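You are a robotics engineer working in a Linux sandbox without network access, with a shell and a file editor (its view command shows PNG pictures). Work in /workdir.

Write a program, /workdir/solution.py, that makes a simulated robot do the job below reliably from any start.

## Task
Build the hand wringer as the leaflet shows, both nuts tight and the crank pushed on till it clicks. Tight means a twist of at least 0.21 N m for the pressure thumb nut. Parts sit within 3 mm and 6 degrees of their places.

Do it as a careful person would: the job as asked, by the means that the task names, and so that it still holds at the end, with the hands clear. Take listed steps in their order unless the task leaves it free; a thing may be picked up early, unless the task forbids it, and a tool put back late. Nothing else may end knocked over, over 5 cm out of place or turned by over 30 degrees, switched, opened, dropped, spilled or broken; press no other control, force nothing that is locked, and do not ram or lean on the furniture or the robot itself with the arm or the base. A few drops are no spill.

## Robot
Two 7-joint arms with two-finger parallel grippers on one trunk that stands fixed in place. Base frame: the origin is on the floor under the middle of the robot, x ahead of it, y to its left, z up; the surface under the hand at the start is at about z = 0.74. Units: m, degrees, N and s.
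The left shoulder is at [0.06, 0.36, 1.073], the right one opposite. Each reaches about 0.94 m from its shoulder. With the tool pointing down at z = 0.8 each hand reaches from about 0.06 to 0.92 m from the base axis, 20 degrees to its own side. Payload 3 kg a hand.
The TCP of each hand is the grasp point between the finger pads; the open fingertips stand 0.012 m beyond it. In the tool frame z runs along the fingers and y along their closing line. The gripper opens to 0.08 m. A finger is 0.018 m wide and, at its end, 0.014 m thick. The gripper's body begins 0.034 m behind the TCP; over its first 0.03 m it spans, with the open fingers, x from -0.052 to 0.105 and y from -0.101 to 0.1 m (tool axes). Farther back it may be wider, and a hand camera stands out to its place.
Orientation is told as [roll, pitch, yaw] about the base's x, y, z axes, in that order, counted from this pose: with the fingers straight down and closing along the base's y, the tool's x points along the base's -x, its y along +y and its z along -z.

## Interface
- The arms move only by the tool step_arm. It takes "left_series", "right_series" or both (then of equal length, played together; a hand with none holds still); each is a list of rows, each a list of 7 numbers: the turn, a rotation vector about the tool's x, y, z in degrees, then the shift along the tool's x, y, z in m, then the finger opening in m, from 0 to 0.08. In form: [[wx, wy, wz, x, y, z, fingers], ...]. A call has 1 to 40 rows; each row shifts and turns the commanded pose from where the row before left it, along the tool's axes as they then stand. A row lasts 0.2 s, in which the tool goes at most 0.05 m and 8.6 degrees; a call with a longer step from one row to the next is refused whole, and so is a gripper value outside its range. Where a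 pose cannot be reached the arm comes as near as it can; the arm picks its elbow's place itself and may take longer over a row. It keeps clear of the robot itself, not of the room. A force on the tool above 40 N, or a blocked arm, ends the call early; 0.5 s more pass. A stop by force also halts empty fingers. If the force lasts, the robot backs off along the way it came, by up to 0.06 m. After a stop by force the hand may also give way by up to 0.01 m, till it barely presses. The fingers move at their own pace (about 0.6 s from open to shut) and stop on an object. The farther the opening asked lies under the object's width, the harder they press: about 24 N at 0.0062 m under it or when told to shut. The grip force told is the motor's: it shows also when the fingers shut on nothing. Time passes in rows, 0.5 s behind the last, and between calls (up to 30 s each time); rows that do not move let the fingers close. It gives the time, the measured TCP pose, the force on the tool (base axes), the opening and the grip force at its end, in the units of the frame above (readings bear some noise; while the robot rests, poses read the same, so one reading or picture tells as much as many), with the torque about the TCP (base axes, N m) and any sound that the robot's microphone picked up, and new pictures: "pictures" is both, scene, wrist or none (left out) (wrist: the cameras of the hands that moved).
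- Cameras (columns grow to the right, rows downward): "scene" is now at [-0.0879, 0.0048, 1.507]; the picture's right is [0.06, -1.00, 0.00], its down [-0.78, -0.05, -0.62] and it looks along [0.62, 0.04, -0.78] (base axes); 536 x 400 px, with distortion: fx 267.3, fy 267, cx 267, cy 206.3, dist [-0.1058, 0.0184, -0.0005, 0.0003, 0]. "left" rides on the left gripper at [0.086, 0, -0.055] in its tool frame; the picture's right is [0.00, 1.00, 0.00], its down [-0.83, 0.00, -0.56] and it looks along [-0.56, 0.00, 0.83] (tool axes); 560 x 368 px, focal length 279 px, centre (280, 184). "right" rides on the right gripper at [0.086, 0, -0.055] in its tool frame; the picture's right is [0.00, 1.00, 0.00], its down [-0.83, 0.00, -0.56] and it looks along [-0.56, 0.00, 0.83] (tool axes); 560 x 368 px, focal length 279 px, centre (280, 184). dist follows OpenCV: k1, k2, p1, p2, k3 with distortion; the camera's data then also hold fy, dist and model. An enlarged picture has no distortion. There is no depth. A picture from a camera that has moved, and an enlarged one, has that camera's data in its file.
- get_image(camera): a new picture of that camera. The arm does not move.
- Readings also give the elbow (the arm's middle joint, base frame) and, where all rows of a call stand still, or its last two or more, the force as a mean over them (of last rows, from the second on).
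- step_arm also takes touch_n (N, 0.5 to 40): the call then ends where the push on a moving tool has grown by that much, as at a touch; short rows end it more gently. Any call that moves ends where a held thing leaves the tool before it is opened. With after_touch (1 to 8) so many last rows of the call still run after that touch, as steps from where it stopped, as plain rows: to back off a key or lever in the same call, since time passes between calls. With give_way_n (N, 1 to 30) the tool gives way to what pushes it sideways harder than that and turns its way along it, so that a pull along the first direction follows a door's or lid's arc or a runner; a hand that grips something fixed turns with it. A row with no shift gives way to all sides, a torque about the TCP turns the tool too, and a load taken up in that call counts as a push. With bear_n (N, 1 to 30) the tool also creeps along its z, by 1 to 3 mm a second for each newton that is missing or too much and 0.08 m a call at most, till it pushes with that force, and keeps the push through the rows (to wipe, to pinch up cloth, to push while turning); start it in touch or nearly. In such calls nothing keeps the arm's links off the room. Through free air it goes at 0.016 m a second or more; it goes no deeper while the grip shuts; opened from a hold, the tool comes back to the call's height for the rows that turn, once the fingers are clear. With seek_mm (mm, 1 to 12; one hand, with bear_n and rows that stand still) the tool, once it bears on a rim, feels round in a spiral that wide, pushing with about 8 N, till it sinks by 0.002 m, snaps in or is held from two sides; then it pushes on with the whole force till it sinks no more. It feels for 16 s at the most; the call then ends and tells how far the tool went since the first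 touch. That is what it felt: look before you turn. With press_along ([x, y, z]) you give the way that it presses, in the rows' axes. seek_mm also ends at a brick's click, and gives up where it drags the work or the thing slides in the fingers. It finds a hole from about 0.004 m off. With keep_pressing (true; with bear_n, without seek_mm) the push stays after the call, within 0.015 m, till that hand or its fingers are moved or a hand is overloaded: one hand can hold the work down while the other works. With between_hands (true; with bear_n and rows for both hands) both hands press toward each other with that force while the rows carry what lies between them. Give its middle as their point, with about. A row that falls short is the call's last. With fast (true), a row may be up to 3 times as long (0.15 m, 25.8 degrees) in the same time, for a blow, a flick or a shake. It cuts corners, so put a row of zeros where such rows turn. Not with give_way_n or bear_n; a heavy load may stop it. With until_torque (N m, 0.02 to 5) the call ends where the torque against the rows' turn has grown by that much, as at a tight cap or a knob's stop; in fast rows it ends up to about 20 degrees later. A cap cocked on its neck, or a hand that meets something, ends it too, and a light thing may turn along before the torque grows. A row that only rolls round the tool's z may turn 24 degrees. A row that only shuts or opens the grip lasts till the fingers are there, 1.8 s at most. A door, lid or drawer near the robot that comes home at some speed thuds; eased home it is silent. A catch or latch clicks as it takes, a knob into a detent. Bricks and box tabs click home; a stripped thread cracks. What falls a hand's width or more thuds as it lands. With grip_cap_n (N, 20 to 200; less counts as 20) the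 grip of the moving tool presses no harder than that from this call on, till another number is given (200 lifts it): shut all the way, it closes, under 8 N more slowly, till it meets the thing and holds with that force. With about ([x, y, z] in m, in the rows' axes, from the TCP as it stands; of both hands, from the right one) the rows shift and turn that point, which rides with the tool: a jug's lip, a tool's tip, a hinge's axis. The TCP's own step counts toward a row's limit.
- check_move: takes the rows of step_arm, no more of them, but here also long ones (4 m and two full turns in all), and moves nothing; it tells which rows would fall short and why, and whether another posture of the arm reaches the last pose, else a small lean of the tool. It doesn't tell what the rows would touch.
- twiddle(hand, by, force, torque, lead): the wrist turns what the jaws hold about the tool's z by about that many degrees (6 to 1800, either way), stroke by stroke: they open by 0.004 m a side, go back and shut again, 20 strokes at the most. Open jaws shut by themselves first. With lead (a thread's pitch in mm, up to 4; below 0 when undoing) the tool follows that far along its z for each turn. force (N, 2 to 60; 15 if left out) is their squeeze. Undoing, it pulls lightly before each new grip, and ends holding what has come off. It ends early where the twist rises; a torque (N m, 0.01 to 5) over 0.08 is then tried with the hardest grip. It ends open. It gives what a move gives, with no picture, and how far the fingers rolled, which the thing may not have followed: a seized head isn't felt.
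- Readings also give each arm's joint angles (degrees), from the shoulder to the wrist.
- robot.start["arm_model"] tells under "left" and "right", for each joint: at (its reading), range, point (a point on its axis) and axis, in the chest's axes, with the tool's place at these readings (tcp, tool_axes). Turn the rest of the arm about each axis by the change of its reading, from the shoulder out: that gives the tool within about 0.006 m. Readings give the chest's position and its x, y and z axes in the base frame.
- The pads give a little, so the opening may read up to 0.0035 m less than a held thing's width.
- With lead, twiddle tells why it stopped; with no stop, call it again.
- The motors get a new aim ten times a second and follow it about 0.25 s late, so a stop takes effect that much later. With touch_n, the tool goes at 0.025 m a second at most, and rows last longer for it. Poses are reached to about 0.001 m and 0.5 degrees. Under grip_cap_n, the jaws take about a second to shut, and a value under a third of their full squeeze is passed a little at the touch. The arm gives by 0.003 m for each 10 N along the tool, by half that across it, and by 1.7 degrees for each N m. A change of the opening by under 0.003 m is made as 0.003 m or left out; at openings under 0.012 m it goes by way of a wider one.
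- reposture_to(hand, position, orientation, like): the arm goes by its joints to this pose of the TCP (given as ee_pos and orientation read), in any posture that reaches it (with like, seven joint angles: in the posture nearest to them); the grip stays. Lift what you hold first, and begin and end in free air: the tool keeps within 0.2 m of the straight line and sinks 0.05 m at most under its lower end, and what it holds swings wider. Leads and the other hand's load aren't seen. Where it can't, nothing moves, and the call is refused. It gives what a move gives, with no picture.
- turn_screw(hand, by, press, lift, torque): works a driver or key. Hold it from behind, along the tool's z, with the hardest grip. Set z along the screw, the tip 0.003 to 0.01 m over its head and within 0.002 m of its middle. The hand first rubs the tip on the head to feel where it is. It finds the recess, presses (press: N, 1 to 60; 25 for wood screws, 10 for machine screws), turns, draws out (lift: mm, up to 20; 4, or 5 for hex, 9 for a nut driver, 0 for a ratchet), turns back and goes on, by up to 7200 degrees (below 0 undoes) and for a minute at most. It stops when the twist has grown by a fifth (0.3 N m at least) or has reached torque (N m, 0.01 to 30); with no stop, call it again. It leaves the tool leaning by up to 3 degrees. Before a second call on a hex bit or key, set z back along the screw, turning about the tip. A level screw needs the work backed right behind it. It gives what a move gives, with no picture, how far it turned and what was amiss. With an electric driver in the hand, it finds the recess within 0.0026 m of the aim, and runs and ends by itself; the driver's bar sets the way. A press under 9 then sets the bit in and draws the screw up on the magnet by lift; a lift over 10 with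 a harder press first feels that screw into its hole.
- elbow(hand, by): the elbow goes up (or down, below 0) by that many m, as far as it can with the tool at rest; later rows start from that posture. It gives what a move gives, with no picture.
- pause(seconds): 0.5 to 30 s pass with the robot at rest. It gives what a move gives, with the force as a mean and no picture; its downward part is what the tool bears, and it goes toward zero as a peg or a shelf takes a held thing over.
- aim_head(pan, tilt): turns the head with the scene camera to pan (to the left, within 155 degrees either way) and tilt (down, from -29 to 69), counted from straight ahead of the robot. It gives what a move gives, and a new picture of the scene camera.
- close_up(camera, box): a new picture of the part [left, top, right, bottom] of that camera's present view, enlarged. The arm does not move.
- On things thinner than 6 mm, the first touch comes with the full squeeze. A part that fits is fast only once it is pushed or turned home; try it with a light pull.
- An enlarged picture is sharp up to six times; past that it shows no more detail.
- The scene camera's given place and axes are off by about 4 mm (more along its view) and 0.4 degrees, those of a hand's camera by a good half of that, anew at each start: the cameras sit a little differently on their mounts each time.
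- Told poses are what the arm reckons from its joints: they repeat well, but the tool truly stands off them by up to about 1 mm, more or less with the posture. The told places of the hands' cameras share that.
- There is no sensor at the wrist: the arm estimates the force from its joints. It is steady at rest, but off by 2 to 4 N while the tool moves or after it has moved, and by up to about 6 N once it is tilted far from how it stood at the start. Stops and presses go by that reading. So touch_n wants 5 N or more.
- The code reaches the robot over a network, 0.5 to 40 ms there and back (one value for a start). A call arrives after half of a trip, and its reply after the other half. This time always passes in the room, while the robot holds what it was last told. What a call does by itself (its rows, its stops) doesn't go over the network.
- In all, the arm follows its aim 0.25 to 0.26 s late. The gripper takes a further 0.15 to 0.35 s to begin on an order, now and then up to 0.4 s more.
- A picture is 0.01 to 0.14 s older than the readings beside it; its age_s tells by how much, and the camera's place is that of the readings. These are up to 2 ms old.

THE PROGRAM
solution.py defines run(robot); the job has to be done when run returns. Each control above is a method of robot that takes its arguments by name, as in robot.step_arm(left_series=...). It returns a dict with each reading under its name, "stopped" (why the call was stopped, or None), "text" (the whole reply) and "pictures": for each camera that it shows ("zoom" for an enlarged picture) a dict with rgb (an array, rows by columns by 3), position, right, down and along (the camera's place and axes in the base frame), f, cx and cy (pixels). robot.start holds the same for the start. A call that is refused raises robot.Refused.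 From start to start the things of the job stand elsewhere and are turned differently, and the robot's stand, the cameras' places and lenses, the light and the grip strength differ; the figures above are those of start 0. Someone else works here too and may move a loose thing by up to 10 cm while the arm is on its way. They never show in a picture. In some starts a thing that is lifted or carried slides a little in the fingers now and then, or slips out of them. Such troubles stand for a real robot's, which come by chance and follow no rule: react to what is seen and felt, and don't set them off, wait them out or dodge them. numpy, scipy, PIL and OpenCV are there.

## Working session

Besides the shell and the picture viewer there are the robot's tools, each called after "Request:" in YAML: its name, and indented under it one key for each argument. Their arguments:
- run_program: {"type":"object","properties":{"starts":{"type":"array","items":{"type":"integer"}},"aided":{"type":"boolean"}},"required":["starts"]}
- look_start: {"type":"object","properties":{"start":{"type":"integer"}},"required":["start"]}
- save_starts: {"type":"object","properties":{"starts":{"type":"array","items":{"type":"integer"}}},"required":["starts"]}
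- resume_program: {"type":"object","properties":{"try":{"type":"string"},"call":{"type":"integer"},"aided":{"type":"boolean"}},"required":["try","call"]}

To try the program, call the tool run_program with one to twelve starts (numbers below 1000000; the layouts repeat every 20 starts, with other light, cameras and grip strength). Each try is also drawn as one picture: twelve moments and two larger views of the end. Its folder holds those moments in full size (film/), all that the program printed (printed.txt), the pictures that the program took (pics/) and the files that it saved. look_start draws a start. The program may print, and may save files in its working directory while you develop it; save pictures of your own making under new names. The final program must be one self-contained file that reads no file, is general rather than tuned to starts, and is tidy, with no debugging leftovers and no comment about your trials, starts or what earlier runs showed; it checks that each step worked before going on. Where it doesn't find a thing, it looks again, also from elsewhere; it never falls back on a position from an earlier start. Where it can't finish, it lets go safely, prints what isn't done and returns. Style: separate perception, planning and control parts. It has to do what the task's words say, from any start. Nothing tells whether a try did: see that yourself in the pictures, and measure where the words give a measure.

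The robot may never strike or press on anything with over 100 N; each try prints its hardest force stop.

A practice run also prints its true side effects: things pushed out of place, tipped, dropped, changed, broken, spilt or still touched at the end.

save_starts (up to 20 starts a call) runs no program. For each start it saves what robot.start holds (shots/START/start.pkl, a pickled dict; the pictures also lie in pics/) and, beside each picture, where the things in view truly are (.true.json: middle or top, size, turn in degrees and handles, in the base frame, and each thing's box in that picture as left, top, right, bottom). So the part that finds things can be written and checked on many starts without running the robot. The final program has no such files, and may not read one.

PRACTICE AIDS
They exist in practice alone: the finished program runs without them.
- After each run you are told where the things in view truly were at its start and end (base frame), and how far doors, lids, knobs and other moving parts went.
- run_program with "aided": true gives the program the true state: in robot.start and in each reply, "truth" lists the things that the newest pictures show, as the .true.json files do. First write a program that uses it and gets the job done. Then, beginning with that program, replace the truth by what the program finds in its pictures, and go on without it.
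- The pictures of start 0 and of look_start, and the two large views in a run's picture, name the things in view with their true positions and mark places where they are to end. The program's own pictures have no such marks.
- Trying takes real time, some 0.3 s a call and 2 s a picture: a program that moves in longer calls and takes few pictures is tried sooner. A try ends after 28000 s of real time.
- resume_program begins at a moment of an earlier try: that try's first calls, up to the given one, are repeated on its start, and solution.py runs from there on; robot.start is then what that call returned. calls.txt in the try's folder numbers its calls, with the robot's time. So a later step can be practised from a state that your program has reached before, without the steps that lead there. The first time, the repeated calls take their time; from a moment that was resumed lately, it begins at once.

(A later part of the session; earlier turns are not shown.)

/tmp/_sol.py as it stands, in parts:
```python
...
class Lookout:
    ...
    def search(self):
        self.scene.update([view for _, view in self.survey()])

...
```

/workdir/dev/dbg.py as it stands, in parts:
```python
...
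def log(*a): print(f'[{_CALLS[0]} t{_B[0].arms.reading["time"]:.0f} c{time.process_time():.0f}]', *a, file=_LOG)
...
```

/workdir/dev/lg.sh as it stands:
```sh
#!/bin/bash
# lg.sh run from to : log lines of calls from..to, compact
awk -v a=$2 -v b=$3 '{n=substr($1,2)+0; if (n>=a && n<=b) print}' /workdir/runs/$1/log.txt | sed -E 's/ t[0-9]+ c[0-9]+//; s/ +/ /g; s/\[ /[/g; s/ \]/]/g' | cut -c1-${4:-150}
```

Request:
run_program:
  starts: [41,42,44,45,48,49,50,51,52,53]

```text
start 41: the program ran to its end; ended at 1244 s after 663 calls; force stops 0; side effects: none; picture: runs/015_start41/film.png
truly, at the start (base frame, m): wringer bed middle [0.644, 0.195, 0.815], turned -106.0 degrees; lower bearing block middle [0.468, 0.109, 0.759], turned 179.0 degrees; middle bearing block middle [0.549, 0.465, 0.767], turned -90.0 degrees; top bearing block middle [0.549, 0.521, 0.758], turned -90.0 degrees; rubber buffer middle [0.442, 0.525, 0.752], turned 35.0 degrees; lower bearing block middle [0.493, 0.301, 0.759], turned 6.0 degrees; middle bearing block middle [0.553, -0.101, 0.767], turned -90.0 degrees; top bearing block middle [0.554, -0.157, 0.758], turned -90.0 degrees; rubber buffer middle [0.577, -0.24, 0.755], turned 162.0 degrees; drip tray middle [0.64, -0.081, 0.756], turned -90.0 degrees; cream drive roller middle [0.72, -0.137, 0.767], turned 0.0 degrees; red top roller middle [0.715, 0.5, 0.767], turned 0.0 degrees; top bar middle [0.636, 0.501, 0.755], turned -90.0 degrees; pressure thumb nut middle [0.431, 0.42, 0.747], turned -9.0 degrees; pressure thumb nut middle [0.548, 0.032, 0.747], turned -32.0 degrees; crank middle [0.641, -0.222, 0.759], turned 67.0 degrees
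truly, at the end (base frame, m): wringer bed middle [0.643, 0.195, 0.815], turned -107.0 degrees; lower bearing block middle [0.672, 0.289, 0.779], turned -107.0 degrees; middle bearing block middle [0.672, 0.289, 0.816], turned -107.0 degrees; top bearing block middle [0.672, 0.289, 0.843], turned -107.0 degrees; rubber buffer middle [0.671, 0.289, 0.858], turned -107.0 degrees; lower bearing block middle [0.615, 0.101, 0.779], turned 73.0 degrees; middle bearing block middle [0.615, 0.1, 0.816], turned 73.0 degrees; top bearing block middle [0.615, 0.1, 0.843], turned 73.0 degrees; rubber buffer middle [0.615, 0.1, 0.858], turned -107.0 degrees; drip tray middle [0.644, 0.194, 0.767], turned -107.0 degrees; cream drive roller middle [0.642, 0.188, 0.797], turned -17.0 degrees; red top roller middle [0.643, 0.194, 0.834], turned -17.0 degrees; top bar middle [0.643, 0.194, 0.87], turned -107.0 degrees; pressure thumb nut middle [0.654, 0.294, 0.883], turned -75.0 degrees; pressure thumb nut middle [0.632, 0.095, 0.883], turned -69.0 degrees; crank middle [0.622, 0.048, 0.796], turned 163.0 degrees
cpu 93 MB 411 misses 0 troubles 0

start 42: the program ran to its end; ended at 1223 s after 612 calls; force stops 0; side effects: none; picture: runs/015_start42/film.png
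truly, at the start (base frame, m): wringer bed middle [0.69, 0.041, 0.815], turned -6.0 degrees; lower bearing block middle [0.526, 0.276, 0.759], turned -23.0 degrees; middle bearing block middle [0.648, 0.293, 0.767], turned -90.0 degrees; top bearing block middle [0.669, 0.38, 0.758], turned 44.0 degrees; rubber buffer middle [0.596, 0.422, 0.755], turned -144.0 degrees; lower bearing block middle [0.821, -0.102, 0.759], turned 61.0 degrees; middle bearing block middle [0.648, -0.253, 0.767], turned -90.0 degrees; top bearing block middle [0.673, -0.316, 0.758], turned 12.0 degrees; rubber buffer middle [0.648, -0.365, 0.755], turned -90.0 degrees; drip tray middle [0.735, -0.234, 0.756], turned -90.0 degrees; cream drive roller middle [0.814, -0.29, 0.767], turned 0.0 degrees; red top roller middle [0.814, 0.33, 0.767], turned 0.0 degrees; top bar middle [0.735, 0.33, 0.755], turned -90.0 degrees; pressure thumb nut middle [0.54, 0.351, 0.749], turned -118.0 degrees; pressure thumb nut middle [0.624, -0.469, 0.747], turned 10.0 degrees; crank middle [0.734, -0.375, 0.759], turned 67.0 degrees
truly, at the end (base frame, m): wringer bed middle [0.69, 0.041, 0.815], turned -6.0 degrees; lower bearing block middle [0.592, 0.051, 0.779], turned -5.0 degrees; middle bearing block middle [0.787, 0.032, 0.816], turned 174.0 degrees; top bearing block middle [0.787, 0.031, 0.843], turned 175.0 degrees; rubber buffer middle [0.788, 0.031, 0.858], turned 174.0 degrees; lower bearing block middle [0.787, 0.032, 0.779], turned -5.0 degrees; middle bearing block middle [0.592, 0.051, 0.816], turned -5.0 degrees; top bearing block middle [0.592, 0.05, 0.843], turned -6.0 degrees; drip tray middle [0.689, 0.041, 0.767], turned -6.0 degrees; cream drive roller middle [0.682, 0.041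, 0.797], turned 85.0 degrees; red top roller middle [0.69, 0.041, 0.834], turned 84.0 degrees; top bar middle [0.689, 0.041, 0.87], turned -6.0 degrees; pressure thumb nut middle [0.789, 0.049, 0.883], turned 118.0 degrees; pressure thumb nut middle [0.59, 0.033, 0.883], turned 46.0 degrees; crank middle [0.543, 0.051, 0.776], turned 85.0 degrees
cpu 81 MB 411 misses 0 troubles 1

start 44: the program ran to its end; ended at 1351 s after 701 calls; force stops 0; side effects: none; picture: runs/015_start44/film.png
truly, at the start (base frame, m): wringer bed middle [0.566, 0.051, 0.815], turned 137.0 degrees; lower bearing block middle [0.447, 0.5, 0.768], turned -130.0 degrees; middle bearing block middle [0.473, 0.335, 0.767], turned -58.0 degrees; top bearing block middle [0.461, 0.412, 0.758], turned -18.0 degrees; rubber buffer middle [0.394, 0.118, 0.746], turned -81.0 degrees; lower bearing block middle [0.428, -0.378, 0.766], turned 138.0 degrees; middle bearing block middle [0.446, -0.203, 0.767], turned -90.0 degrees; top bearing block middle [0.446, -0.259, 0.758], turned -90.0 degrees; rubber buffer middle [0.447, -0.315, 0.755], turned -90.0 degrees; drip tray middle [0.533, -0.183, 0.756], turned -90.0 degrees; cream drive roller middle [0.613, -0.239, 0.767], turned 0.0 degrees; red top roller middle [0.621, 0.389, 0.767], turned 5.0 degrees; top bar middle [0.542, 0.382, 0.755], turned -85.0 degrees; pressure thumb nut middle [0.376, 0.046, 0.747], turned 156.0 degrees; pressure thumb nut middle [0.345, -0.004, 0.747], turned 93.0 degrees; crank middle [0.533, -0.324, 0.759], turned 67.0 degrees
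truly, at the end (base frame, m): wringer bed middle [0.566, 0.05, 0.815], turned 136.0 degrees; lower bearing block middle [0.495, 0.119, 0.779], turned 136.0 degrees; middle bearing block middle [0.495, 0.118, 0.816], turned 136.0 degrees; rubber buffer middle [0.495, 0.118, 0.858], turned 136.0 degrees; lower bearing block middle [0.637, -0.018, 0.779], turned 136.0 degrees; middle bearing block middle [0.636, -0.018, 0.816], turned -44.0 degrees; top bearing block middle [0.495, 0.119, 0.843], turned -44.0 degrees; drip tray middle [0.567, 0.05, 0.767], turned 136.0 degrees; cream drive roller middle [0.56, 0.055, 0.797], turned 46.0 degrees; red top roller middle [0.566, 0.05, 0.834], turned 46.0 degrees; top bar middle [0.566, 0.051, 0.87], turned -44.0 degrees; pressure thumb nut middle [0.483, 0.105, 0.883], turned 149.0 degrees; pressure thumb nut middle [0.649, -0.005, 0.883], turned 15.0 degrees; crank middle [0.46, 0.152, 0.776], turned 46.0 degrees; striped t-shirt middle [0.568, -0.66, 0.772], its own corners (two of the hem, then the upper outer ends) [[0.489, -0.665, 0.741], [0.561, -0.656, 0.741], [0.618, -0.759, 0.741], [0.514, -0.584, 0.741]], the middle of its top edge [0.652, -0.683, 0.745], 20% lying open; wringer bar board middle [0.508, 0.378, 0.747], turned -85.0 degrees
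cpu 104 MB 411 misses 3 troubles 3

start 45: the program ran to its end; ended at 1435 s after 1600 calls; force stops 0; side effects: none; picture: runs/015_start45/film.png
truly, at the start (base frame, m): wringer bed middle [0.655, 0.16, 0.815], turned -167.0 degrees; lower bearing block middle [0.485, 0.333, 0.768], turned 90.0 degrees; middle bearing block middle [0.568, 0.414, 0.767], turned -87.0 degrees; top bearing block middle [0.566, 0.47, 0.758], turned -87.0 degrees; rubber buffer middle [0.568, 0.365, 0.755], turned -175.0 degrees; lower bearing block middle [0.555, -0.025, 0.749], turned 73.0 degrees; middle bearing block middle [0.551, -0.155, 0.767], turned -88.0 degrees; top bearing block middle [0.553, -0.211, 0.758], turned -88.0 degrees; rubber buffer middle [0.556, -0.267, 0.755], turned -88.0 degrees; drip tray middle [0.637, -0.132, 0.756], turned -88.0 degrees; cream drive roller middle [0.719, -0.185, 0.767], turned 2.0 degrees; red top roller middle [0.733, 0.458, 0.767], turned 3.0 degrees; top bar middle [0.654, 0.455, 0.755], turned -87.0 degrees; pressure thumb nut middle [0.467, 0.176, 0.747], turned 120.0 degrees; pressure thumb nut middle [0.494, 0.072, 0.747], turned -47.0 degrees; crank middle [0.643, -0.273, 0.759], turned 69.0 degrees
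truly, at the end (base frame, m): wringer bed middle [0.655, 0.16, 0.815], turned -167.0 degrees; lower bearing block middle [0.559, 0.138, 0.779], turned 13.0 degrees; middle bearing block middle [0.559, 0.138, 0.816], turned 13.0 degrees; top bearing block middle [0.559, 0.138, 0.843], turned 13.0 degrees; rubber buffer middle [0.559, 0.138, 0.858], turned 14.0 degrees; cream drive roller middle [0.646, 0.158, 0.797], turned -77.0 degrees; top bar middle [0.654, 0.161, 0.87], turned 14.0 degrees; pressure thumb nut middle [0.42, 0.144, 0.747], turned 119.0 degrees; pressure thumb nut middle [0.563, 0.12, 0.891], turned -6.0 degrees; crank middle [0.643, -0.273, 0.759], turned 69.0 degrees
Stopped: no thumb nut was found. Not done: thumb nut, thumb nut, crank.
cpu 255 MB 412 misses 0 troubles 16

start 48: the program ran to its end; ended at 1285 s after 701 calls; force stops 0; side effects: none; picture: runs/015_start48/film.png
truly, at the start (base frame, m): wringer bed middle [0.567, 0.055, 0.815], turned -84.0 degrees; lower bearing block middle [0.376, 0.074, 0.759], turned -147.0 degrees; middle bearing block middle [0.457, 0.29, 0.767], turned -86.0 degrees; top bearing block middle [0.462, 0.371, 0.758], turned 173.0 degrees; rubber buffer middle [0.364, 0.243, 0.755], turned 131.0 degrees; lower bearing block middle [0.566, -0.1, 0.759], turned -86.0 degrees; middle bearing block middle [0.448, -0.253, 0.767], turned -90.0 degrees; top bearing block middle [0.448, -0.309, 0.758], turned -90.0 degrees; rubber buffer middle [0.448, -0.365, 0.755], turned -90.0 degrees; drip tray middle [0.535, -0.234, 0.756], turned -90.0 degrees; cream drive roller middle [0.614, -0.291, 0.767], turned 0.0 degrees; red top roller middle [0.62, 0.338, 0.767], turned 4.0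 degrees; top bar middle [0.541, 0.333, 0.755], turned -86.0 degrees; pressure thumb nut middle [0.455, 0.134, 0.747], turned -123.0 degrees; pressure thumb nut middle [0.358, -0.374, 0.756], turned 136.0 degrees; crank middle [0.534, -0.375, 0.759], turned 67.0 degrees
truly, at the end (base frame, m): wringer bed middle [0.567, 0.055, 0.815], turned -85.0 degrees; lower bearing block middle [0.558, 0.152, 0.779], turned -84.0 degrees; middle bearing block middle [0.557, 0.152, 0.816], turned -84.0 degrees; top bearing block middle [0.557, 0.153, 0.843], turned -84.0 degrees; rubber buffer middle [0.557, 0.152, 0.858], turned 96.0 degrees; lower bearing block middle [0.577, -0.042, 0.779], turned -85.0 degrees; middle bearing block middle [0.576, -0.043, 0.816], turned -84.0 degrees; drip tray middle [0.567, 0.056, 0.767], turned -85.0 degrees; cream drive roller middle [0.567, 0.047, 0.797], turned -174.0 degrees; red top roller middle [0.566, 0.054, 0.834], turned 6.0 degrees; top bar middle [0.567, 0.055, 0.87], turned -85.0 degrees; pressure thumb nut middle [0.54, 0.151, 0.883], turned -148.0 degrees; pressure thumb nut middle [0.594, -0.041, 0.883], turned 101.0 degrees; crank middle [0.581, -0.092, 0.776], turned -174.0 degrees; striped t-shirt middle [0.568, -0.711, 0.772], its own corners (two of the hem, then the upper outer ends) [[0.489, -0.715, 0.741], [0.561, -0.707, 0.741], [0.617, -0.809, 0.741], [0.513, -0.634, 0.741]], the middle of its top edge [0.652, -0.733, 0.745], 20% lying open
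cpu 110 MB 421 misses 3 troubles 4

start 49: the program ran to its end; ended at 1364 s after 657 calls; force stops 0; side effects: none; picture: runs/015_start49/film.png
truly, at the start (base frame, m): wringer bed middle [0.54, 0.144, 0.815], turned 178.0 degrees; lower bearing block middle [0.371, 0.285, 0.765], turned -23.0 degrees; middle bearing block middle [0.453, 0.398, 0.767], turned -86.0 degrees; top bearing block middle [0.443, 0.472, 0.758], turned 89.0 degrees; rubber buffer middle [0.342, 0.426, 0.752], turned -115.0 degrees; lower bearing block middle [0.357, 0.036, 0.759], turned 87.0 degrees; middle bearing block middle [0.444, -0.164, 0.767], turned 93.0 degrees; top bearing block middle [0.448, -0.209, 0.758], turned -90.0 degrees; rubber buffer middle [0.451, -0.279, 0.755], turned -102.0 degrees; drip tray middle [0.535, -0.134, 0.756], turned -90.0 degrees; cream drive roller middle [0.614, -0.19, 0.767], turned 0.0 degrees; red top roller middle [0.617, 0.445, 0.767], turned 4.0 degrees; top bar middle [0.538, 0.44, 0.755], turned -86.0 degrees; pressure thumb nut middle [0.36, 0.594, 0.747], turned 151.0 degrees; pressure thumb nut middle [0.529, -0.387, 0.747], turned 23.0 degrees; crank middle [0.534, -0.275, 0.759], turned 67.0 degrees
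truly, at the end (base frame, m): wringer bed middle [0.54, 0.145, 0.815], turned 179.0 degrees; lower bearing block middle [0.639, 0.142, 0.779], turned -1.0 degrees; middle bearing block middle [0.639, 0.142, 0.816], turned 178.0 degrees; top bearing block middle [0.639, 0.142, 0.843], turned -1.0 degrees; rubber buffer middle [0.639, 0.143, 0.858], turned 179.0 degrees; lower bearing block middle [0.442, 0.148, 0.779], turned 179.0 degrees; middle bearing block middle [0.443, 0.147, 0.816], turned 178.0 degrees; top bearing block middle [0.442, 0.148, 0.843], turned -1.0 degrees; rubber buffer middle [0.443, 0.148, 0.858], turned -2.0 degrees; drip tray middle [0.54, 0.146, 0.767], turned -2.0 degrees; cream drive roller middle [0.533, 0.145, 0.797], turned 88.0 degrees; red top roller middle [0.541, 0.145, 0.834], turned 88.0 degrees; top bar middle [0.541, 0.144, 0.87], turned -2.0 degrees; pressure thumb nut middle [0.639, 0.16, 0.883], turned 79.0 degrees; pressure thumb nut middle [0.442, 0.129, 0.883], turned 105.0 degrees; crank middle [0.394, 0.149, 0.776], turned 88.0 degrees
cpu 92 MB 424 misses 0 troubles 1

start 50: the program ran to its end; ended at 1499 s after 782 calls; force stops 0; side effects: none; picture: runs/015_start50/film.png
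truly, at the start (base frame, m): wringer bed middle [0.671, 0.072, 0.815], turned 56.0 degrees; lower bearing block middle [0.481, 0.157, 0.759], turned 176.0 degrees; middle bearing block middle [0.605, 0.343, 0.767], turned -82.0 degrees; top bearing block middle [0.597, 0.398, 0.758], turned -82.0 degrees; rubber buffer middle [0.572, 0.489, 0.755], turned 14.0 degrees; lower bearing block middle [0.508, -0.042, 0.759], turned 129.0 degrees; middle bearing block middle [0.598, -0.203, 0.767], turned -90.0 degrees; top bearing block middle [0.598, -0.259, 0.758], turned -90.0 degrees; rubber buffer middle [0.598, -0.315, 0.755], turned -90.0 degrees; drip tray middle [0.685, -0.184, 0.756], turned -90.0 degrees; cream drive roller middle [0.764, -0.24, 0.767], turned 0.0 degrees; red top roller middle [0.765, 0.402, 0.767], turned 8.0 degrees; top bar middle [0.686, 0.391, 0.755], turned -82.0 degrees; pressure thumb nut middle [0.52, 0.345, 0.756], turned 45.0 degrees; pressure thumb nut middle [0.811, -0.027, 0.747], turned 76.0 degrees; crank middle [0.684, -0.325, 0.759], turned 67.0 degrees
truly, at the end (base frame, m): wringer bed middle [0.671, 0.072, 0.815], turned 56.0 degrees; lower bearing block middle [0.725, 0.154, 0.779], turned -124.0 degrees; middle bearing block middle [0.725, 0.154, 0.816], turned -124.0 degrees; top bearing block middle [0.725, 0.154, 0.843], turned -123.0 degrees; rubber buffer middle [0.724, 0.154, 0.858], turned 57.0 degrees; lower bearing block middle [0.616, -0.009, 0.779], turned -124.0 degrees; middle bearing block middle [0.616, -0.01, 0.816], turned 56.0 degrees; top bearing block middle [0.617, -0.01, 0.843], turned 56.0 degrees; rubber buffer middle [0.616, -0.009, 0.858], turned 56.0 degrees; drip tray middle [0.672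, 0.072, 0.767], turned 57.0 degrees; cream drive roller middle [0.666, 0.066, 0.797], turned 146.0 degrees; red top roller middle [0.671, 0.073, 0.834], turned -34.0 degrees; top bar middle [0.67, 0.073, 0.87], turned -124.0 degrees; pressure thumb nut middle [0.71, 0.164, 0.883], turned 23.0 degrees; pressure thumb nut middle [0.631, -0.019, 0.883], turned 40.0 degrees; crank middle [0.588, -0.05, 0.776], turned 146.0 degrees
cpu 101 MB 414 misses 0 troubles 4

start 51: the program ran to its end; ended at 2148 s after 1603 calls; force stops 0; side effects: none; picture: runs/015_start51/film.png
truly, at the start (base frame, m): wringer bed middle [0.711, 0.21, 0.815], turned -41.0 degrees; lower bearing block middle [0.538, 0.142, 0.759], turned 164.0 degrees; middle bearing block middle [0.608, 0.453, 0.767], turned -86.0 degrees; top bearing block middle [0.604, 0.509, 0.758], turned -86.0 degrees; rubber buffer middle [0.562, 0.296, 0.746], turned -7.0 degrees; lower bearing block middle [0.619, 0.037, 0.759], turned 111.0 degrees; middle bearing block middle [0.598, -0.103, 0.767], turned -90.0 degrees; top bearing block middle [0.609, -0.141, 0.758], turned 100.0 degrees; rubber buffer middle [0.598, -0.215, 0.755], turned -90.0 degrees; drip tray middle [0.685, -0.084, 0.756], turned -90.0 degrees; cream drive roller middle [0.764, -0.14, 0.767], turned 0.0 degrees; red top roller middle [0.771, 0.502, 0.767], turned 4.0 degrees; top bar middle [0.692, 0.496, 0.755], turned -86.0 degrees; pressure thumb nut middle [0.478, 0.157, 0.747], turned 137.0 degrees; pressure thumb nut middle [0.497, 0.044, 0.747], turned 130.0 degrees; crank middle [0.685, -0.225, 0.759], turned 67.0 degrees
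truly, at the end (base frame, m): wringer bed middle [0.711, 0.21, 0.815], turned -41.0 degrees; lower bearing block middle [0.638, 0.274, 0.779], turned 139.0 degrees; middle bearing block middle [0.608, 0.071, 0.749], turned -98.0 degrees; top bearing block middle [0.637, 0.275, 0.844], turned 139.0 degrees; rubber buffer middle [0.562, 0.296, 0.746], turned -7.0 degrees; lower bearing block middle [0.786, 0.146, 0.779], turned 139.0 degrees; middle bearing block middle [0.637, 0.275, 0.816], turned 139.0 degrees; top bearing block middle [0.785, 0.146, 0.849], turned 138.0 degrees; rubber buffer middle [0.598, -0.215, 0.755], turned -90.0 degrees; drip tray middle [0.712, 0.209, 0.767], turned -41.0 degrees; cream drive roller middle [0.708, 0.215, 0.799], turned -129.0 degrees; red top roller middle [0.707, 0.208, 0.835], turned 45.0 degrees; top bar middle [0.692, 0.496, 0.755], turned -86.0 degrees; pressure thumb nut middle [0.478, 0.157, 0.747], turned 137.0 degrees; pressure thumb nut middle [0.497, 0.044, 0.747], turned 130.0 degrees; crank middle [0.685, -0.225, 0.759], turned 66.0 degrees
Stopped: the fingers met something on the way to the top bearing block. Not done: top bearing block, rubber buffer, rubber buffer, top bar, thumb nut, thumb nut, crank.
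cpu 259 MB 421 misses 4 troubles 19

start 52: the program ran to its end; ended at 1695 s after 912 calls; force stops 0; side effects: none; picture: runs/015_start52/film.png
truly, at the start (base frame, m): wringer bed middle [0.58, 0.122, 0.815], turned -90.0 degrees; lower bearing block middle [0.436, 0.028, 0.759], turned -17.0 degrees; middle bearing block middle [0.502, 0.362, 0.767], turned -87.0 degrees; top bearing block middle [0.527, 0.426, 0.758], turned -173.0 degrees; rubber buffer middle [0.392, 0.203, 0.746], turned 51.0 degrees; lower bearing block middle [0.401, -0.286, 0.768], turned -117.0 degrees; middle bearing block middle [0.516, -0.185, 0.767], turned 92.0 degrees; top bearing block middle [0.502, -0.229, 0.758], turned 64.0 degrees; rubber buffer middle [0.493, -0.296, 0.755], turned 88.0 degrees; drip tray middle [0.585, -0.184, 0.756], turned -90.0 degrees; cream drive roller middle [0.664, -0.24, 0.767], turned 0.0 degrees; red top roller middle [0.666, 0.408, 0.767], turned 3.0 degrees; top bar middle [0.587, 0.404, 0.755], turned -87.0 degrees; pressure thumb nut middle [0.704, 0.183, 0.747], turned -82.0 degrees; pressure thumb nut middle [0.42, -0.425, 0.747], turned 105.0 degrees; crank middle [0.584, -0.325, 0.759], turned 67.0 degrees
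truly, at the end (base frame, m): wringer bed middle [0.577, 0.123, 0.815], turned -90.0 degrees; lower bearing block middle [0.578, 0.025, 0.779], turned 90.0 degrees; middle bearing block middle [0.577, 0.221, 0.816], turned -90.0 degrees; top bearing block middle [0.577, 0.221, 0.843], turned 90.0 degrees; rubber buffer middle [0.577, 0.221, 0.858], turned 90.0 degrees; lower bearing block middle [0.577, 0.221, 0.779], turned -90.0 degrees; middle bearing block middle [0.578, 0.025, 0.816], turned 90.0 degrees; drip tray middle [0.577, 0.122, 0.767], turned -89.0 degrees; cream drive roller middle [0.577, 0.116, 0.797], turned -180.0 degrees; red top roller middle [0.577, 0.124, 0.834], turned 0.0 degrees; top bar middle [0.577, 0.124, 0.87], turned -90.0 degrees; pressure thumb nut middle [0.559, 0.221, 0.883], turned -51.0 degrees; pressure thumb nut middle [0.596, 0.025, 0.883], turned 94.0 degrees; crank middle [0.578, -0.024, 0.776], turned -180.0 degrees
cpu 119 MB 414 misses 5 troubles 5

start 53: the program ran to its end; ended at 1376 s after 640 calls; force stops 0; side effects: none; picture: runs/015_start53/film.png
truly, at the start (base frame, m): wringer bed middle [0.463, -0.055, 0.815], turned 128.0 degrees; lower bearing block middle [0.629, 0.153, 0.759], turned -141.0 degrees; middle bearing block middle [0.398, 0.243, 0.767], turned -90.0 degrees; top bearing block middle [0.398, 0.299, 0.758], turned -90.0 degrees; rubber buffer middle [0.336, 0.115, 0.746], turned -150.0 degrees; lower bearing block middle [0.635, -0.163, 0.759], turned 38.0 degrees; middle bearing block middle [0.401, -0.312, 0.767], turned -88.0 degrees; top bearing block middle [0.404, -0.367, 0.758], turned -88.0 degrees; rubber buffer middle [0.405, -0.443, 0.755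], turned -92.0 degrees; drip tray middle [0.488, -0.289, 0.756], turned -88.0 degrees; cream drive roller middle [0.569, -0.342, 0.767], turned 2.0 degrees; red top roller middle [0.564, 0.28, 0.767], turned 0.0 degrees; top bar middle [0.485, 0.28, 0.755], turned -90.0 degrees; pressure thumb nut middle [0.296, 0.043, 0.747], turned 61.0 degrees; pressure thumb nut middle [0.335, -0.44, 0.756], turned 30.0 degrees; crank middle [0.493, -0.43, 0.759], turned 69.0 degrees
truly, at the end (base frame, m): wringer bed middle [0.462, -0.055, 0.815], turned 128.0 degrees; lower bearing block middle [0.401, 0.023, 0.779], turned 128.0 degrees; middle bearing block middle [0.522, -0.132, 0.816], turned 128.0 degrees; top bearing block middle [0.401, 0.022, 0.843], turned 128.0 degrees; rubber buffer middle [0.402, 0.023, 0.858], turned 129.0 degrees; lower bearing block middle [0.522, -0.132, 0.779], turned 128.0 degrees; middle bearing block middle [0.401, 0.023, 0.816], turned -52.0 degrees; top bearing block middle [0.522, -0.132, 0.843], turned -52.0 degrees; drip tray middle [0.461, -0.054, 0.767], turned -52.0 degrees; cream drive roller middle [0.466, -0.061, 0.797], turned -142.0 degrees; red top roller middle [0.461, -0.055, 0.834], turned 38.0 degrees; top bar middle [0.462, -0.055, 0.87], turned -52.0 degrees; pressure thumb nut middle [0.387, 0.012, 0.883], turned -16.0 degrees; pressure thumb nut middle [0.536, -0.121, 0.883], turned 22.0 degrees; crank middle [0.552, -0.171, 0.776], turned -142.0 degrees; striped t-shirt middle [0.518, -0.76, 0.772], its own corners (two of the hem, then the upper outer ends) [[0.439, -0.765, 0.741], [0.511, -0.756, 0.741], [0.568, -0.859, 0.741], [0.464, -0.684, 0.741]], the middle of its top edge [0.602, -0.783, 0.745], 20% lying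 open
cpu 89 MB 421 misses 0 troubles 3
```

```bash
cd /workdir && cat > dev/tr.sh <<'E'
#!/bin/bash
# tr.sh run-number [max lines]: troubles of each start
for d in /workdir/runs/$1_*; do echo "== ${d##*/} $(tail -1 $d/log.txt | cut -d' ' -f1-3)"; grep -E "TROUBLE|MISS|SLIDE|NOWAY|STOP|ASIDE|Error|Refused" $d/log.txt | cut -c1-120 | sed -E 's/ t[0-9]+ c[0-9]+//; s/TROUBLE in advance : /T /; s/ bearing block//g; s/ lead [0-9]+//' | awk '{k=$0; sub(/^\[[0-9]+\]/,"",k); if (c[k]++<2) printf "%s; ", $0} END {print ""}' | cut -c1-${2:-900}; done
E
chmod +x dev/tr.sh; dev/tr.sh 015
```

```text
== 015_start41 [663 t1244 c93]
[153] NOWAY advance; [211] SLIDE crero -0.91; [227] SLIDE crero -1.31; 
== 015_start42 [612 t1223 c81]
[305] T the top is no longer under the hand; 
== 015_start44 [701 t1351 c104]
[104] MISS lowbl depth 129.5; [205] MISS midbl depth 76.3; [298] T the right arm fell short; [352]   STOP stopped in row 8 (left hand): the held thing left the tool; the commanded pose is now the measured; [352] T the top left the fingers; [463] MISS rubbu depth 37.4; [623] T the left arm fell short; 
== 015_start45 [1600 t1435 c255]
[86] NOWAY advance; [109] NOWAY advance; [332]   STOP stopped in row 3 (left hand): the held thing left the tool; the commanded pose is now the measured; [332] T the middle left the fingers; [616]   STOP stopped in row 4 (left hand): the held thing left the tool; the commanded pose is now the measure; [616] T the thumb nut left the fingers; [685] T the thumb nut is not where it was seen; [754] T no thumb nut was found; [824] T no thumb nut was found; 
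== 015_start48 [701 t1285 c110]
[287] SLIDE redro -1.5; [303] SLIDE redro 0.91; [403] MISS rubbu depth 37.3; [511] MISS thunu depth 14.2; [517] MISS thunu depth 13.8; [568] T the left arm fell short; [585] T the left arm fell short; [616] T the right arm fell short; [634] T the right arm fell short; 
== 015_start49 [657 t1364 c92]
[186] SLIDE crero 1.59; [496] T the fingers did not close on the thumb nut; 
== 015_start50 [782 t1499 c101]
[117] NOWAY advance; [147] T the fingers met something on the way to the drip tray; [163] T the fingers met something on the way to the drip tray; [172] NOWAY advance; [450]   STOP stopped in row 10 (right hand): the held thing left the tool; the commanded pose is now the measur; [450] T the rubber buffer left the fingers; [561]   STOP stopped in row 10 (left hand): the held thing left the tool; the commanded pose is now the measure; [561] T the thumb nut left the fingers; 
== 015_start51 [1603 t2148 c259]
[123] NOWAY advance; [177] NOWAY advance; [269] T the middle does not sit in its place; [311] T the middle does not sit in its place; [372] TROUBLE in measure_hold : the middle does not show between the fingers; [479] SLIDE redro 1.15; [519] MISS topbl depth 38.4; [525] MISS topbl depth 54.4; [531] MISS topbl depth 54.4; [583] SLIDE redro 1.2; [608] SLIDE redro 1.2; [633] T the top does not sit in its place; [700] T the top does not sit in its place; [714] T the fingers met something on the way to the top; [741] MISS topbl depth 54.6; [1598] T the fingers met something on the way to the top; 
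== 015_start52 [912 t1695 c119]
[117] NOWAY advance; [181] NOWAY advance; [226] NOWAY relay; [226] T no grasp takes the cream drive roller where it has to go; [259] SLIDE crero 0.92; [379] SLIDE redro -1.92; [648] T the left arm fell short; [754] MISS cracr depth -5.4; [755] TROUBLE in push_till_click : the crank does not click; [787] MISS cracr depth 14.9; [809] MISS cracr depth -6.4; [810] TROUBLE in push_till_click : the crank does not click; [842] MISS cracr depth 14.8; [864] MISS cracr depth -6.1; 
== 015_start53 [640 t1376 c89]
[501] T the left arm fell short; [517] T the left arm fell short; 
```

View /workdir/runs/015_start42/film.png

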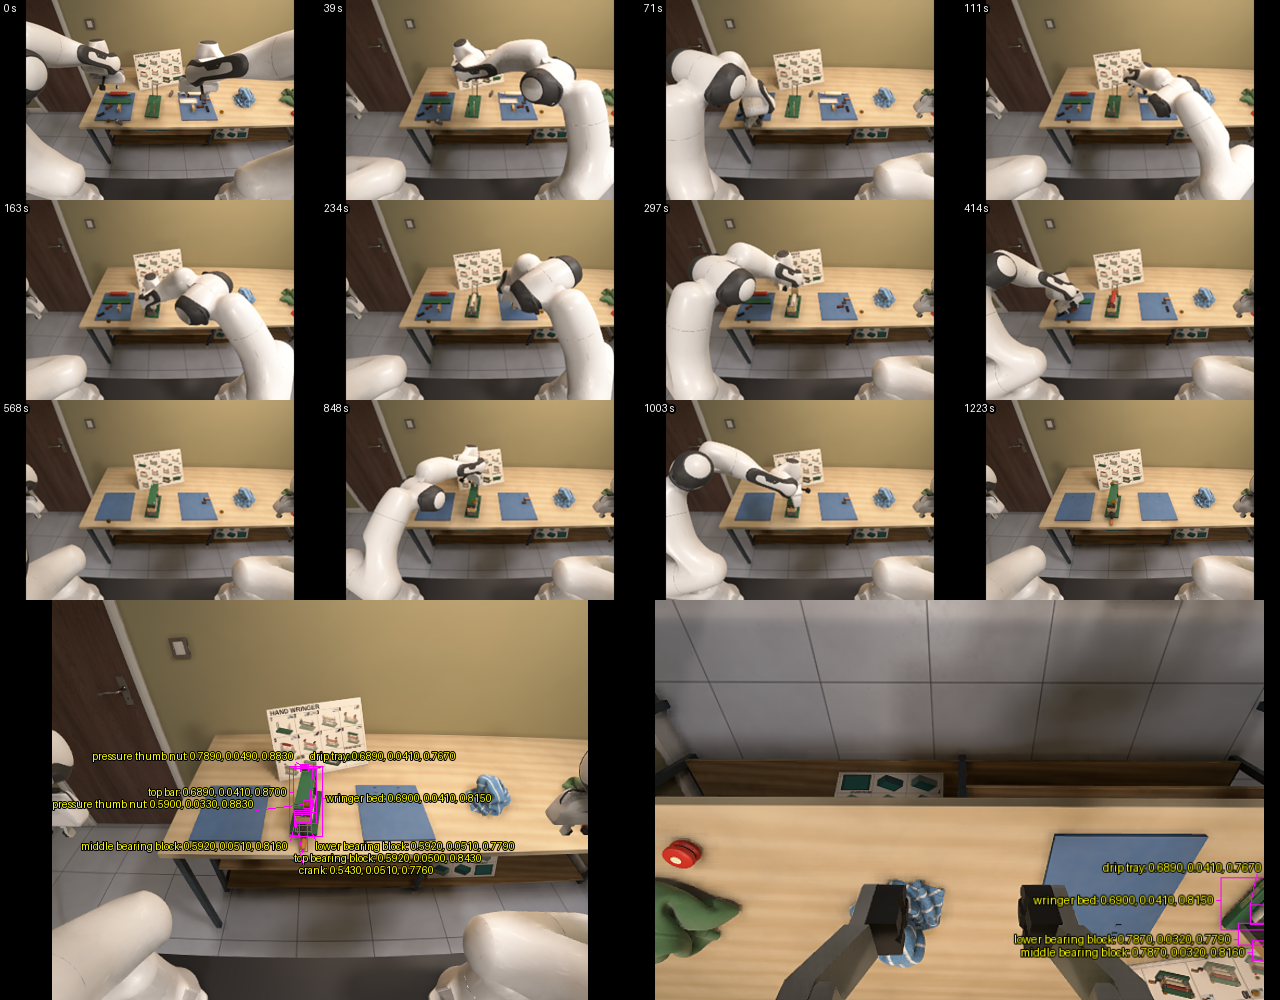

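```bash
cd /workdir; cp -r src /tmp/src_015; dev/lg.sh 015_start42 470 612 170 | grep -vE "measure_hold|find_bed|creep free|recognise|confirm"; cat runs/015_start42/printed.txt | tail -5; ls runs/015_start42 | grep -v -E "^k[0-9]|^state"
```

```text
[473] WAY advance left pick [0.54 0.35 0.76] yaw -12 lean 17 open 0.049 w 0.029 cost 0.9 end [0.79 0.05 0.89] yaw -96 lean 0 open 0.049 cost 1.8
[482] held [0.16 0.31 0.09 0.19 0.01 0.]
[485] held [0.14 0.29 0.13 0.35 0.02 0.]
[488] held [0.17 0.26 0.11 0.53 0.03 0.]
[490] feed thunu True to 10.5 at 11.2 off [-0.48 0.14 -0. -0.1 0.32 -0.07]
[491] feed thunu True to 6.0 at 8.3 off [0.13 0.1 -0. -0. 0.22 0.03]
[497] k142 SEATED thunu end -1 s=0.87 [-0.2 -0.14 7.88 -0.07 -0.2 0.]
[500] SCREW (1800, 0.3) False None 1050.0 [789.5 48. 896.1] []
[506] k144 SEATED thunu end -1 s=0.86 [-0.17 -0.11 4.48 -0.07 -0.08 -0.]
[509] SCREW (1800, 0.3) False None 1050.0 [789.1 48.1 891.8] []
[514] k146 SEATED thunu end -1 s=0.84 [-0.12 -0.11 0.67 0.04 0.08 -0.]
[517] SCREW (1800, 0.3) True the twist at the wrist rose to the torque asked for 334.0 [788.6 48.9 892.] []
[522] k148 SEATED thunu end -1 s=0.85 [-0.11 -0.1 0.47 -0.12 -0.19 -0.]
[526] k150 SEATED thunu end 1 s=0.82 [0.15 0.12 8.88 -0.31 0.1 -0.]
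[529] SCREW (1800, 0.3) False None 1080.0 [589.9 32.6 898.2] []
[534] k152 SEATED thunu end 1 s=0.81 [-0.05 0.04 5.03 -0.24 0.2 0.]
[537] SCREW (1800, 0.3) False None 1080.0 [590.1 32.5 895.3] []
[543] k154 SEATED thunu end 1 s=0.82 [0.1 0.06 1.44 -0.21 -0.12 0.]
[546] SCREW (1800, 0.3) True the twist at the wrist rose to the torque asked for 36.0 [590.3 32.4 893.1] []
[551] k156 SEATED thunu end 1 s=0.82 [0.16 0.1 1.02 -0.23 0.37 0.]
[555] k158 SEATED thunu end -1 s=0.85 [-0.17 -0.14 0.64 -0.19 -0.14 0.]
[558] SCREW (1800, 0.3) False None 331.0 [788.3 49.7 892.2] []
[563] k160 SEATED thunu end -1 s=0.85 [-0.09 -0.08 0.49 0.02 0.01 -0.]
[566] SCREW (1800, 0.3) True the twist at the wrist rose to the torque asked for 260.0 [788.8 49.1 892.2] []
[571] k162 SEATED thunu end -1 s=0.86 [-0.04 -0.06 0.52 0.1 -0.15 0.]
[577] WAY advance right pick [0.76 -0.38 0.76] yaw 90 lean 20 open 0.041 w 0.021 cost 1.0 end [0.53 0.02 0.8] yaw -6 lean 20 open 0.041 cost 1.2
[583] wrist right 20 [11. 31. 12.] [3.7, 53.1, -11.5, 84.7, 39.0, 51.0, -120.9]
[586] held [-0.33 -0.18 -0.19 -0.35 0.06 -0.03]
[590] held [-0.29 -0.14 -0.12 -0.33 0.05 -0.08]
[593] held [-0.29 -0.15 -0.13 -0.3 0.05 -0.08]
[595] feed cracr True to 10.0 at 11.1 off [0.01 -0.58 -0.48 -0.45 0.14 -0.23]
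[596] feed cracr True to 4.0 at 3.2 off [0. -0.19 0.22 -0.35 0.04 -0.27]
[606] TEXT heard: snap
[607] CLICK depth -4.1 [-13.4 -4.1 0.4]
[608] wrist right 20 [-3. 4. -1.] [71.1, 36.7, -29.6, 123.8, 7.1, 11.3, 46.6]
[609] recover None
[612] END
cpu 81 MB 411 misses 0 troubles 1
calls.txt
film
film.png
log.txt
pics
printed.txt
solution.py
```

```bash
cd /workdir && for d in runs/015_*; do echo -n "${d##*_}: "; grep -E "SCREW|SEATED thunu|CLICK" $d/log.txt | python -c "
import sys,re
for l in sys.stdin:
    if 'SCREW' in l:
        m=re.search(r'\((-?\d+), \S+\) (\w+) (.*?) (-?[\d.]+) \[',l); print(('B' if m.group(1)[0]=='-' else '')+m.group(2)[0]+m.group(4)[:-2]+('' if 'None' in m.group(3) or 'rose to' in m.group(3) else '<'+m.group(3)+'>'),end=' ')
    elif 'SEATED' in l:
        v=re.search(r'end (\S+) s=\S+ \[(.*)\]',l); print('[%s %.1f]'%('ab'[v.group(1)=='1'],float(v.group(2).split()[2])) if v else '[none]',end=' ')
    else: print(l[l.index('CLICK'):].strip(),end=' ')
print()"; done; grep -h "wrist " runs/015_*/log.txt | sed -E 's/\[[0-9]+ t[0-9]+ c[0-9]+\] +wrist //; s/\] \[.*/]/' | awk '$2>24' | tr -s ' ' | tr '\n' ';' | cut -c1-1500
```

```text
start41: [a 7.6] F1080 [a 4.1] F1080 [a 0.2] T42 [a 0.5] [b 7.3] F1070 [b 3.5] F1070 [b -0.6] T794 [none] [b 0.1] [a 0.3] T17 [a 0.1] CLICK depth -0.2 [ -4.1 -11.6   1.5] 
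start42: [a 7.9] F1050 [a 4.5] F1050 [a 0.7] T334 [a 0.5] [b 8.9] F1080 [b 5.0] F1080 [b 1.4] T36 [b 1.0] [a 0.6] F331 [a 0.5] T260 [a 0.5] CLICK depth -4.1 [-13.4  -4.1   0.4] 
start44: [a 9.0] F1070 [a 5.3] F1070 [a 1.2] F848 [a 0.8] T562 [a 0.3] [b 8.2] F1090 [b 3.8] F1050 [b 0.4] T183 [b 0.3] [a 0.3] T17 [a 1.0] CLICK depth -1.0 [-12.1   8.1  -0.7] 
start45: 
start48: [a 7.8] F1080 [a 4.9] F1080 [a 1.0] T240 [a 0.7] [b 7.3] F1080 [b 3.5] F1080 [b -0.2] F890 [b -0.3] T56 [b -0.2] CLICK depth -3.1 [ -3.2 -11.9  -1.4] 
start49: [a 8.2] F1080 [a 4.2] F1080 [a 0.2] T208 [a 0.2] [b 8.9] F1040 [b 4.9] F1040 [b 1.5] T405 [b 1.1] [a 0.1] F721 [a 0.2] F816 [a 0.1] T106 [a 0.1] CLICK depth -1.6 [-12.9  -6.1  -0.9] 
start50: [a 7.8] F1070 [a 3.8] F1070 [a 0.4] T442 [a 0.0] [b 7.6] F1070 [b 3.8] F1070 [b 0.2] T254 [b -0.1] [a -0.1] F590 [a -0.0] T174 [a -0.1] CLICK depth 0.2 [-4.4 -9.1 -0.4] 
start51: 
start52: [a 7.7] F1050 [a 4.6] F1080 [a 0.7] F478 [a 0.5] F241 [a 0.2] F690 [a 0.6] T12 [a 0.4] [b 7.6] F1080 [b 4.0] F1080 [b 0.3] T12 [b 0.1] [a 0.7] T455 [a 0.6] CLICK depth -1.2 [ 2.4 -8.3 -1.1] 
start53: [a 6.3] F1090 [a 2.2] F1090 [a -1.4] F610 [a -1.5] T665 [a 0.1] [b 7.9] F1050 [b 4.2] F1050 [b 0.3] T186 [b 0.5] [a 0.2] F910 [a -1.6] T36 [a -1.5] CLICK depth 0.2 [ 7.4 -7.1 -1.4] 
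[574 t909 c84] SCREW (1800, 0.3) True the twist at the wrist rose to the torque asked for 42.0 [653.4 295. 890.8];[605 t1158 c87] SCREW (1800, 0.3) True the twist at the wrist rose to the torque asked for 794.0 [633.2 96.5 896.9];[621 t1188 c90] SCREW (1800, 0.3) True the twist at the wrist rose to the torque asked for 17.0 [654.3 294.5 892.2];[517 t848 c72] SCREW (1800, 0.3) True the twist at the wrist rose to the torque asked for 334.0 [788.6 48.9 892. ];[546 t1030 c75] SCREW (1800, 0.3) True the twist at the wrist rose to the torque asked for 36.0 [590.3 32.4 893.1];[566 t1163 c77] SCREW (1800, 0.3) True the twist at the wrist rose to the torque asked for 260.0 [788.8 49.1 892.2];[605 t1052 c96] SCREW (1800, 0.3) True the twist at the wrist rose to the torque asked for 562.0 [649. -5.3 896.5];[643 t1265 c99] SCREW (1800, 0.3) True the twist at the wrist rose to the torque asked for 183.0 [482.7 105.2 892.2];[656 t1296 c100] SCREW (1800, 0.3) True the twist at the wrist rose to the torque asked for 17.0 [649.6 -3.8 892.4];left 30 [-1. -3. 1.];left 60 [53. -9. 77.];right 55 [ 27. -27. 21.];right 33 [ 17. -18. 5.];[597 t934 c102] SCREW (1800, 0.3) True the twist at the wrist rose to the torque asked for 240.0 [539. 150.8 893.4];[654 t1233 c106] SCREW (1800, 0.3) True the twist at the wrist rose to the torque asked for 56.0 [594.6 -41. 891.4];[554 t903 c82] SCREW (1800, 0.3) True the twist at the wrist rose to the torque asked for 208.0 [638.4 160.5 893. ];[584 t1121 c85] SCRE
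```

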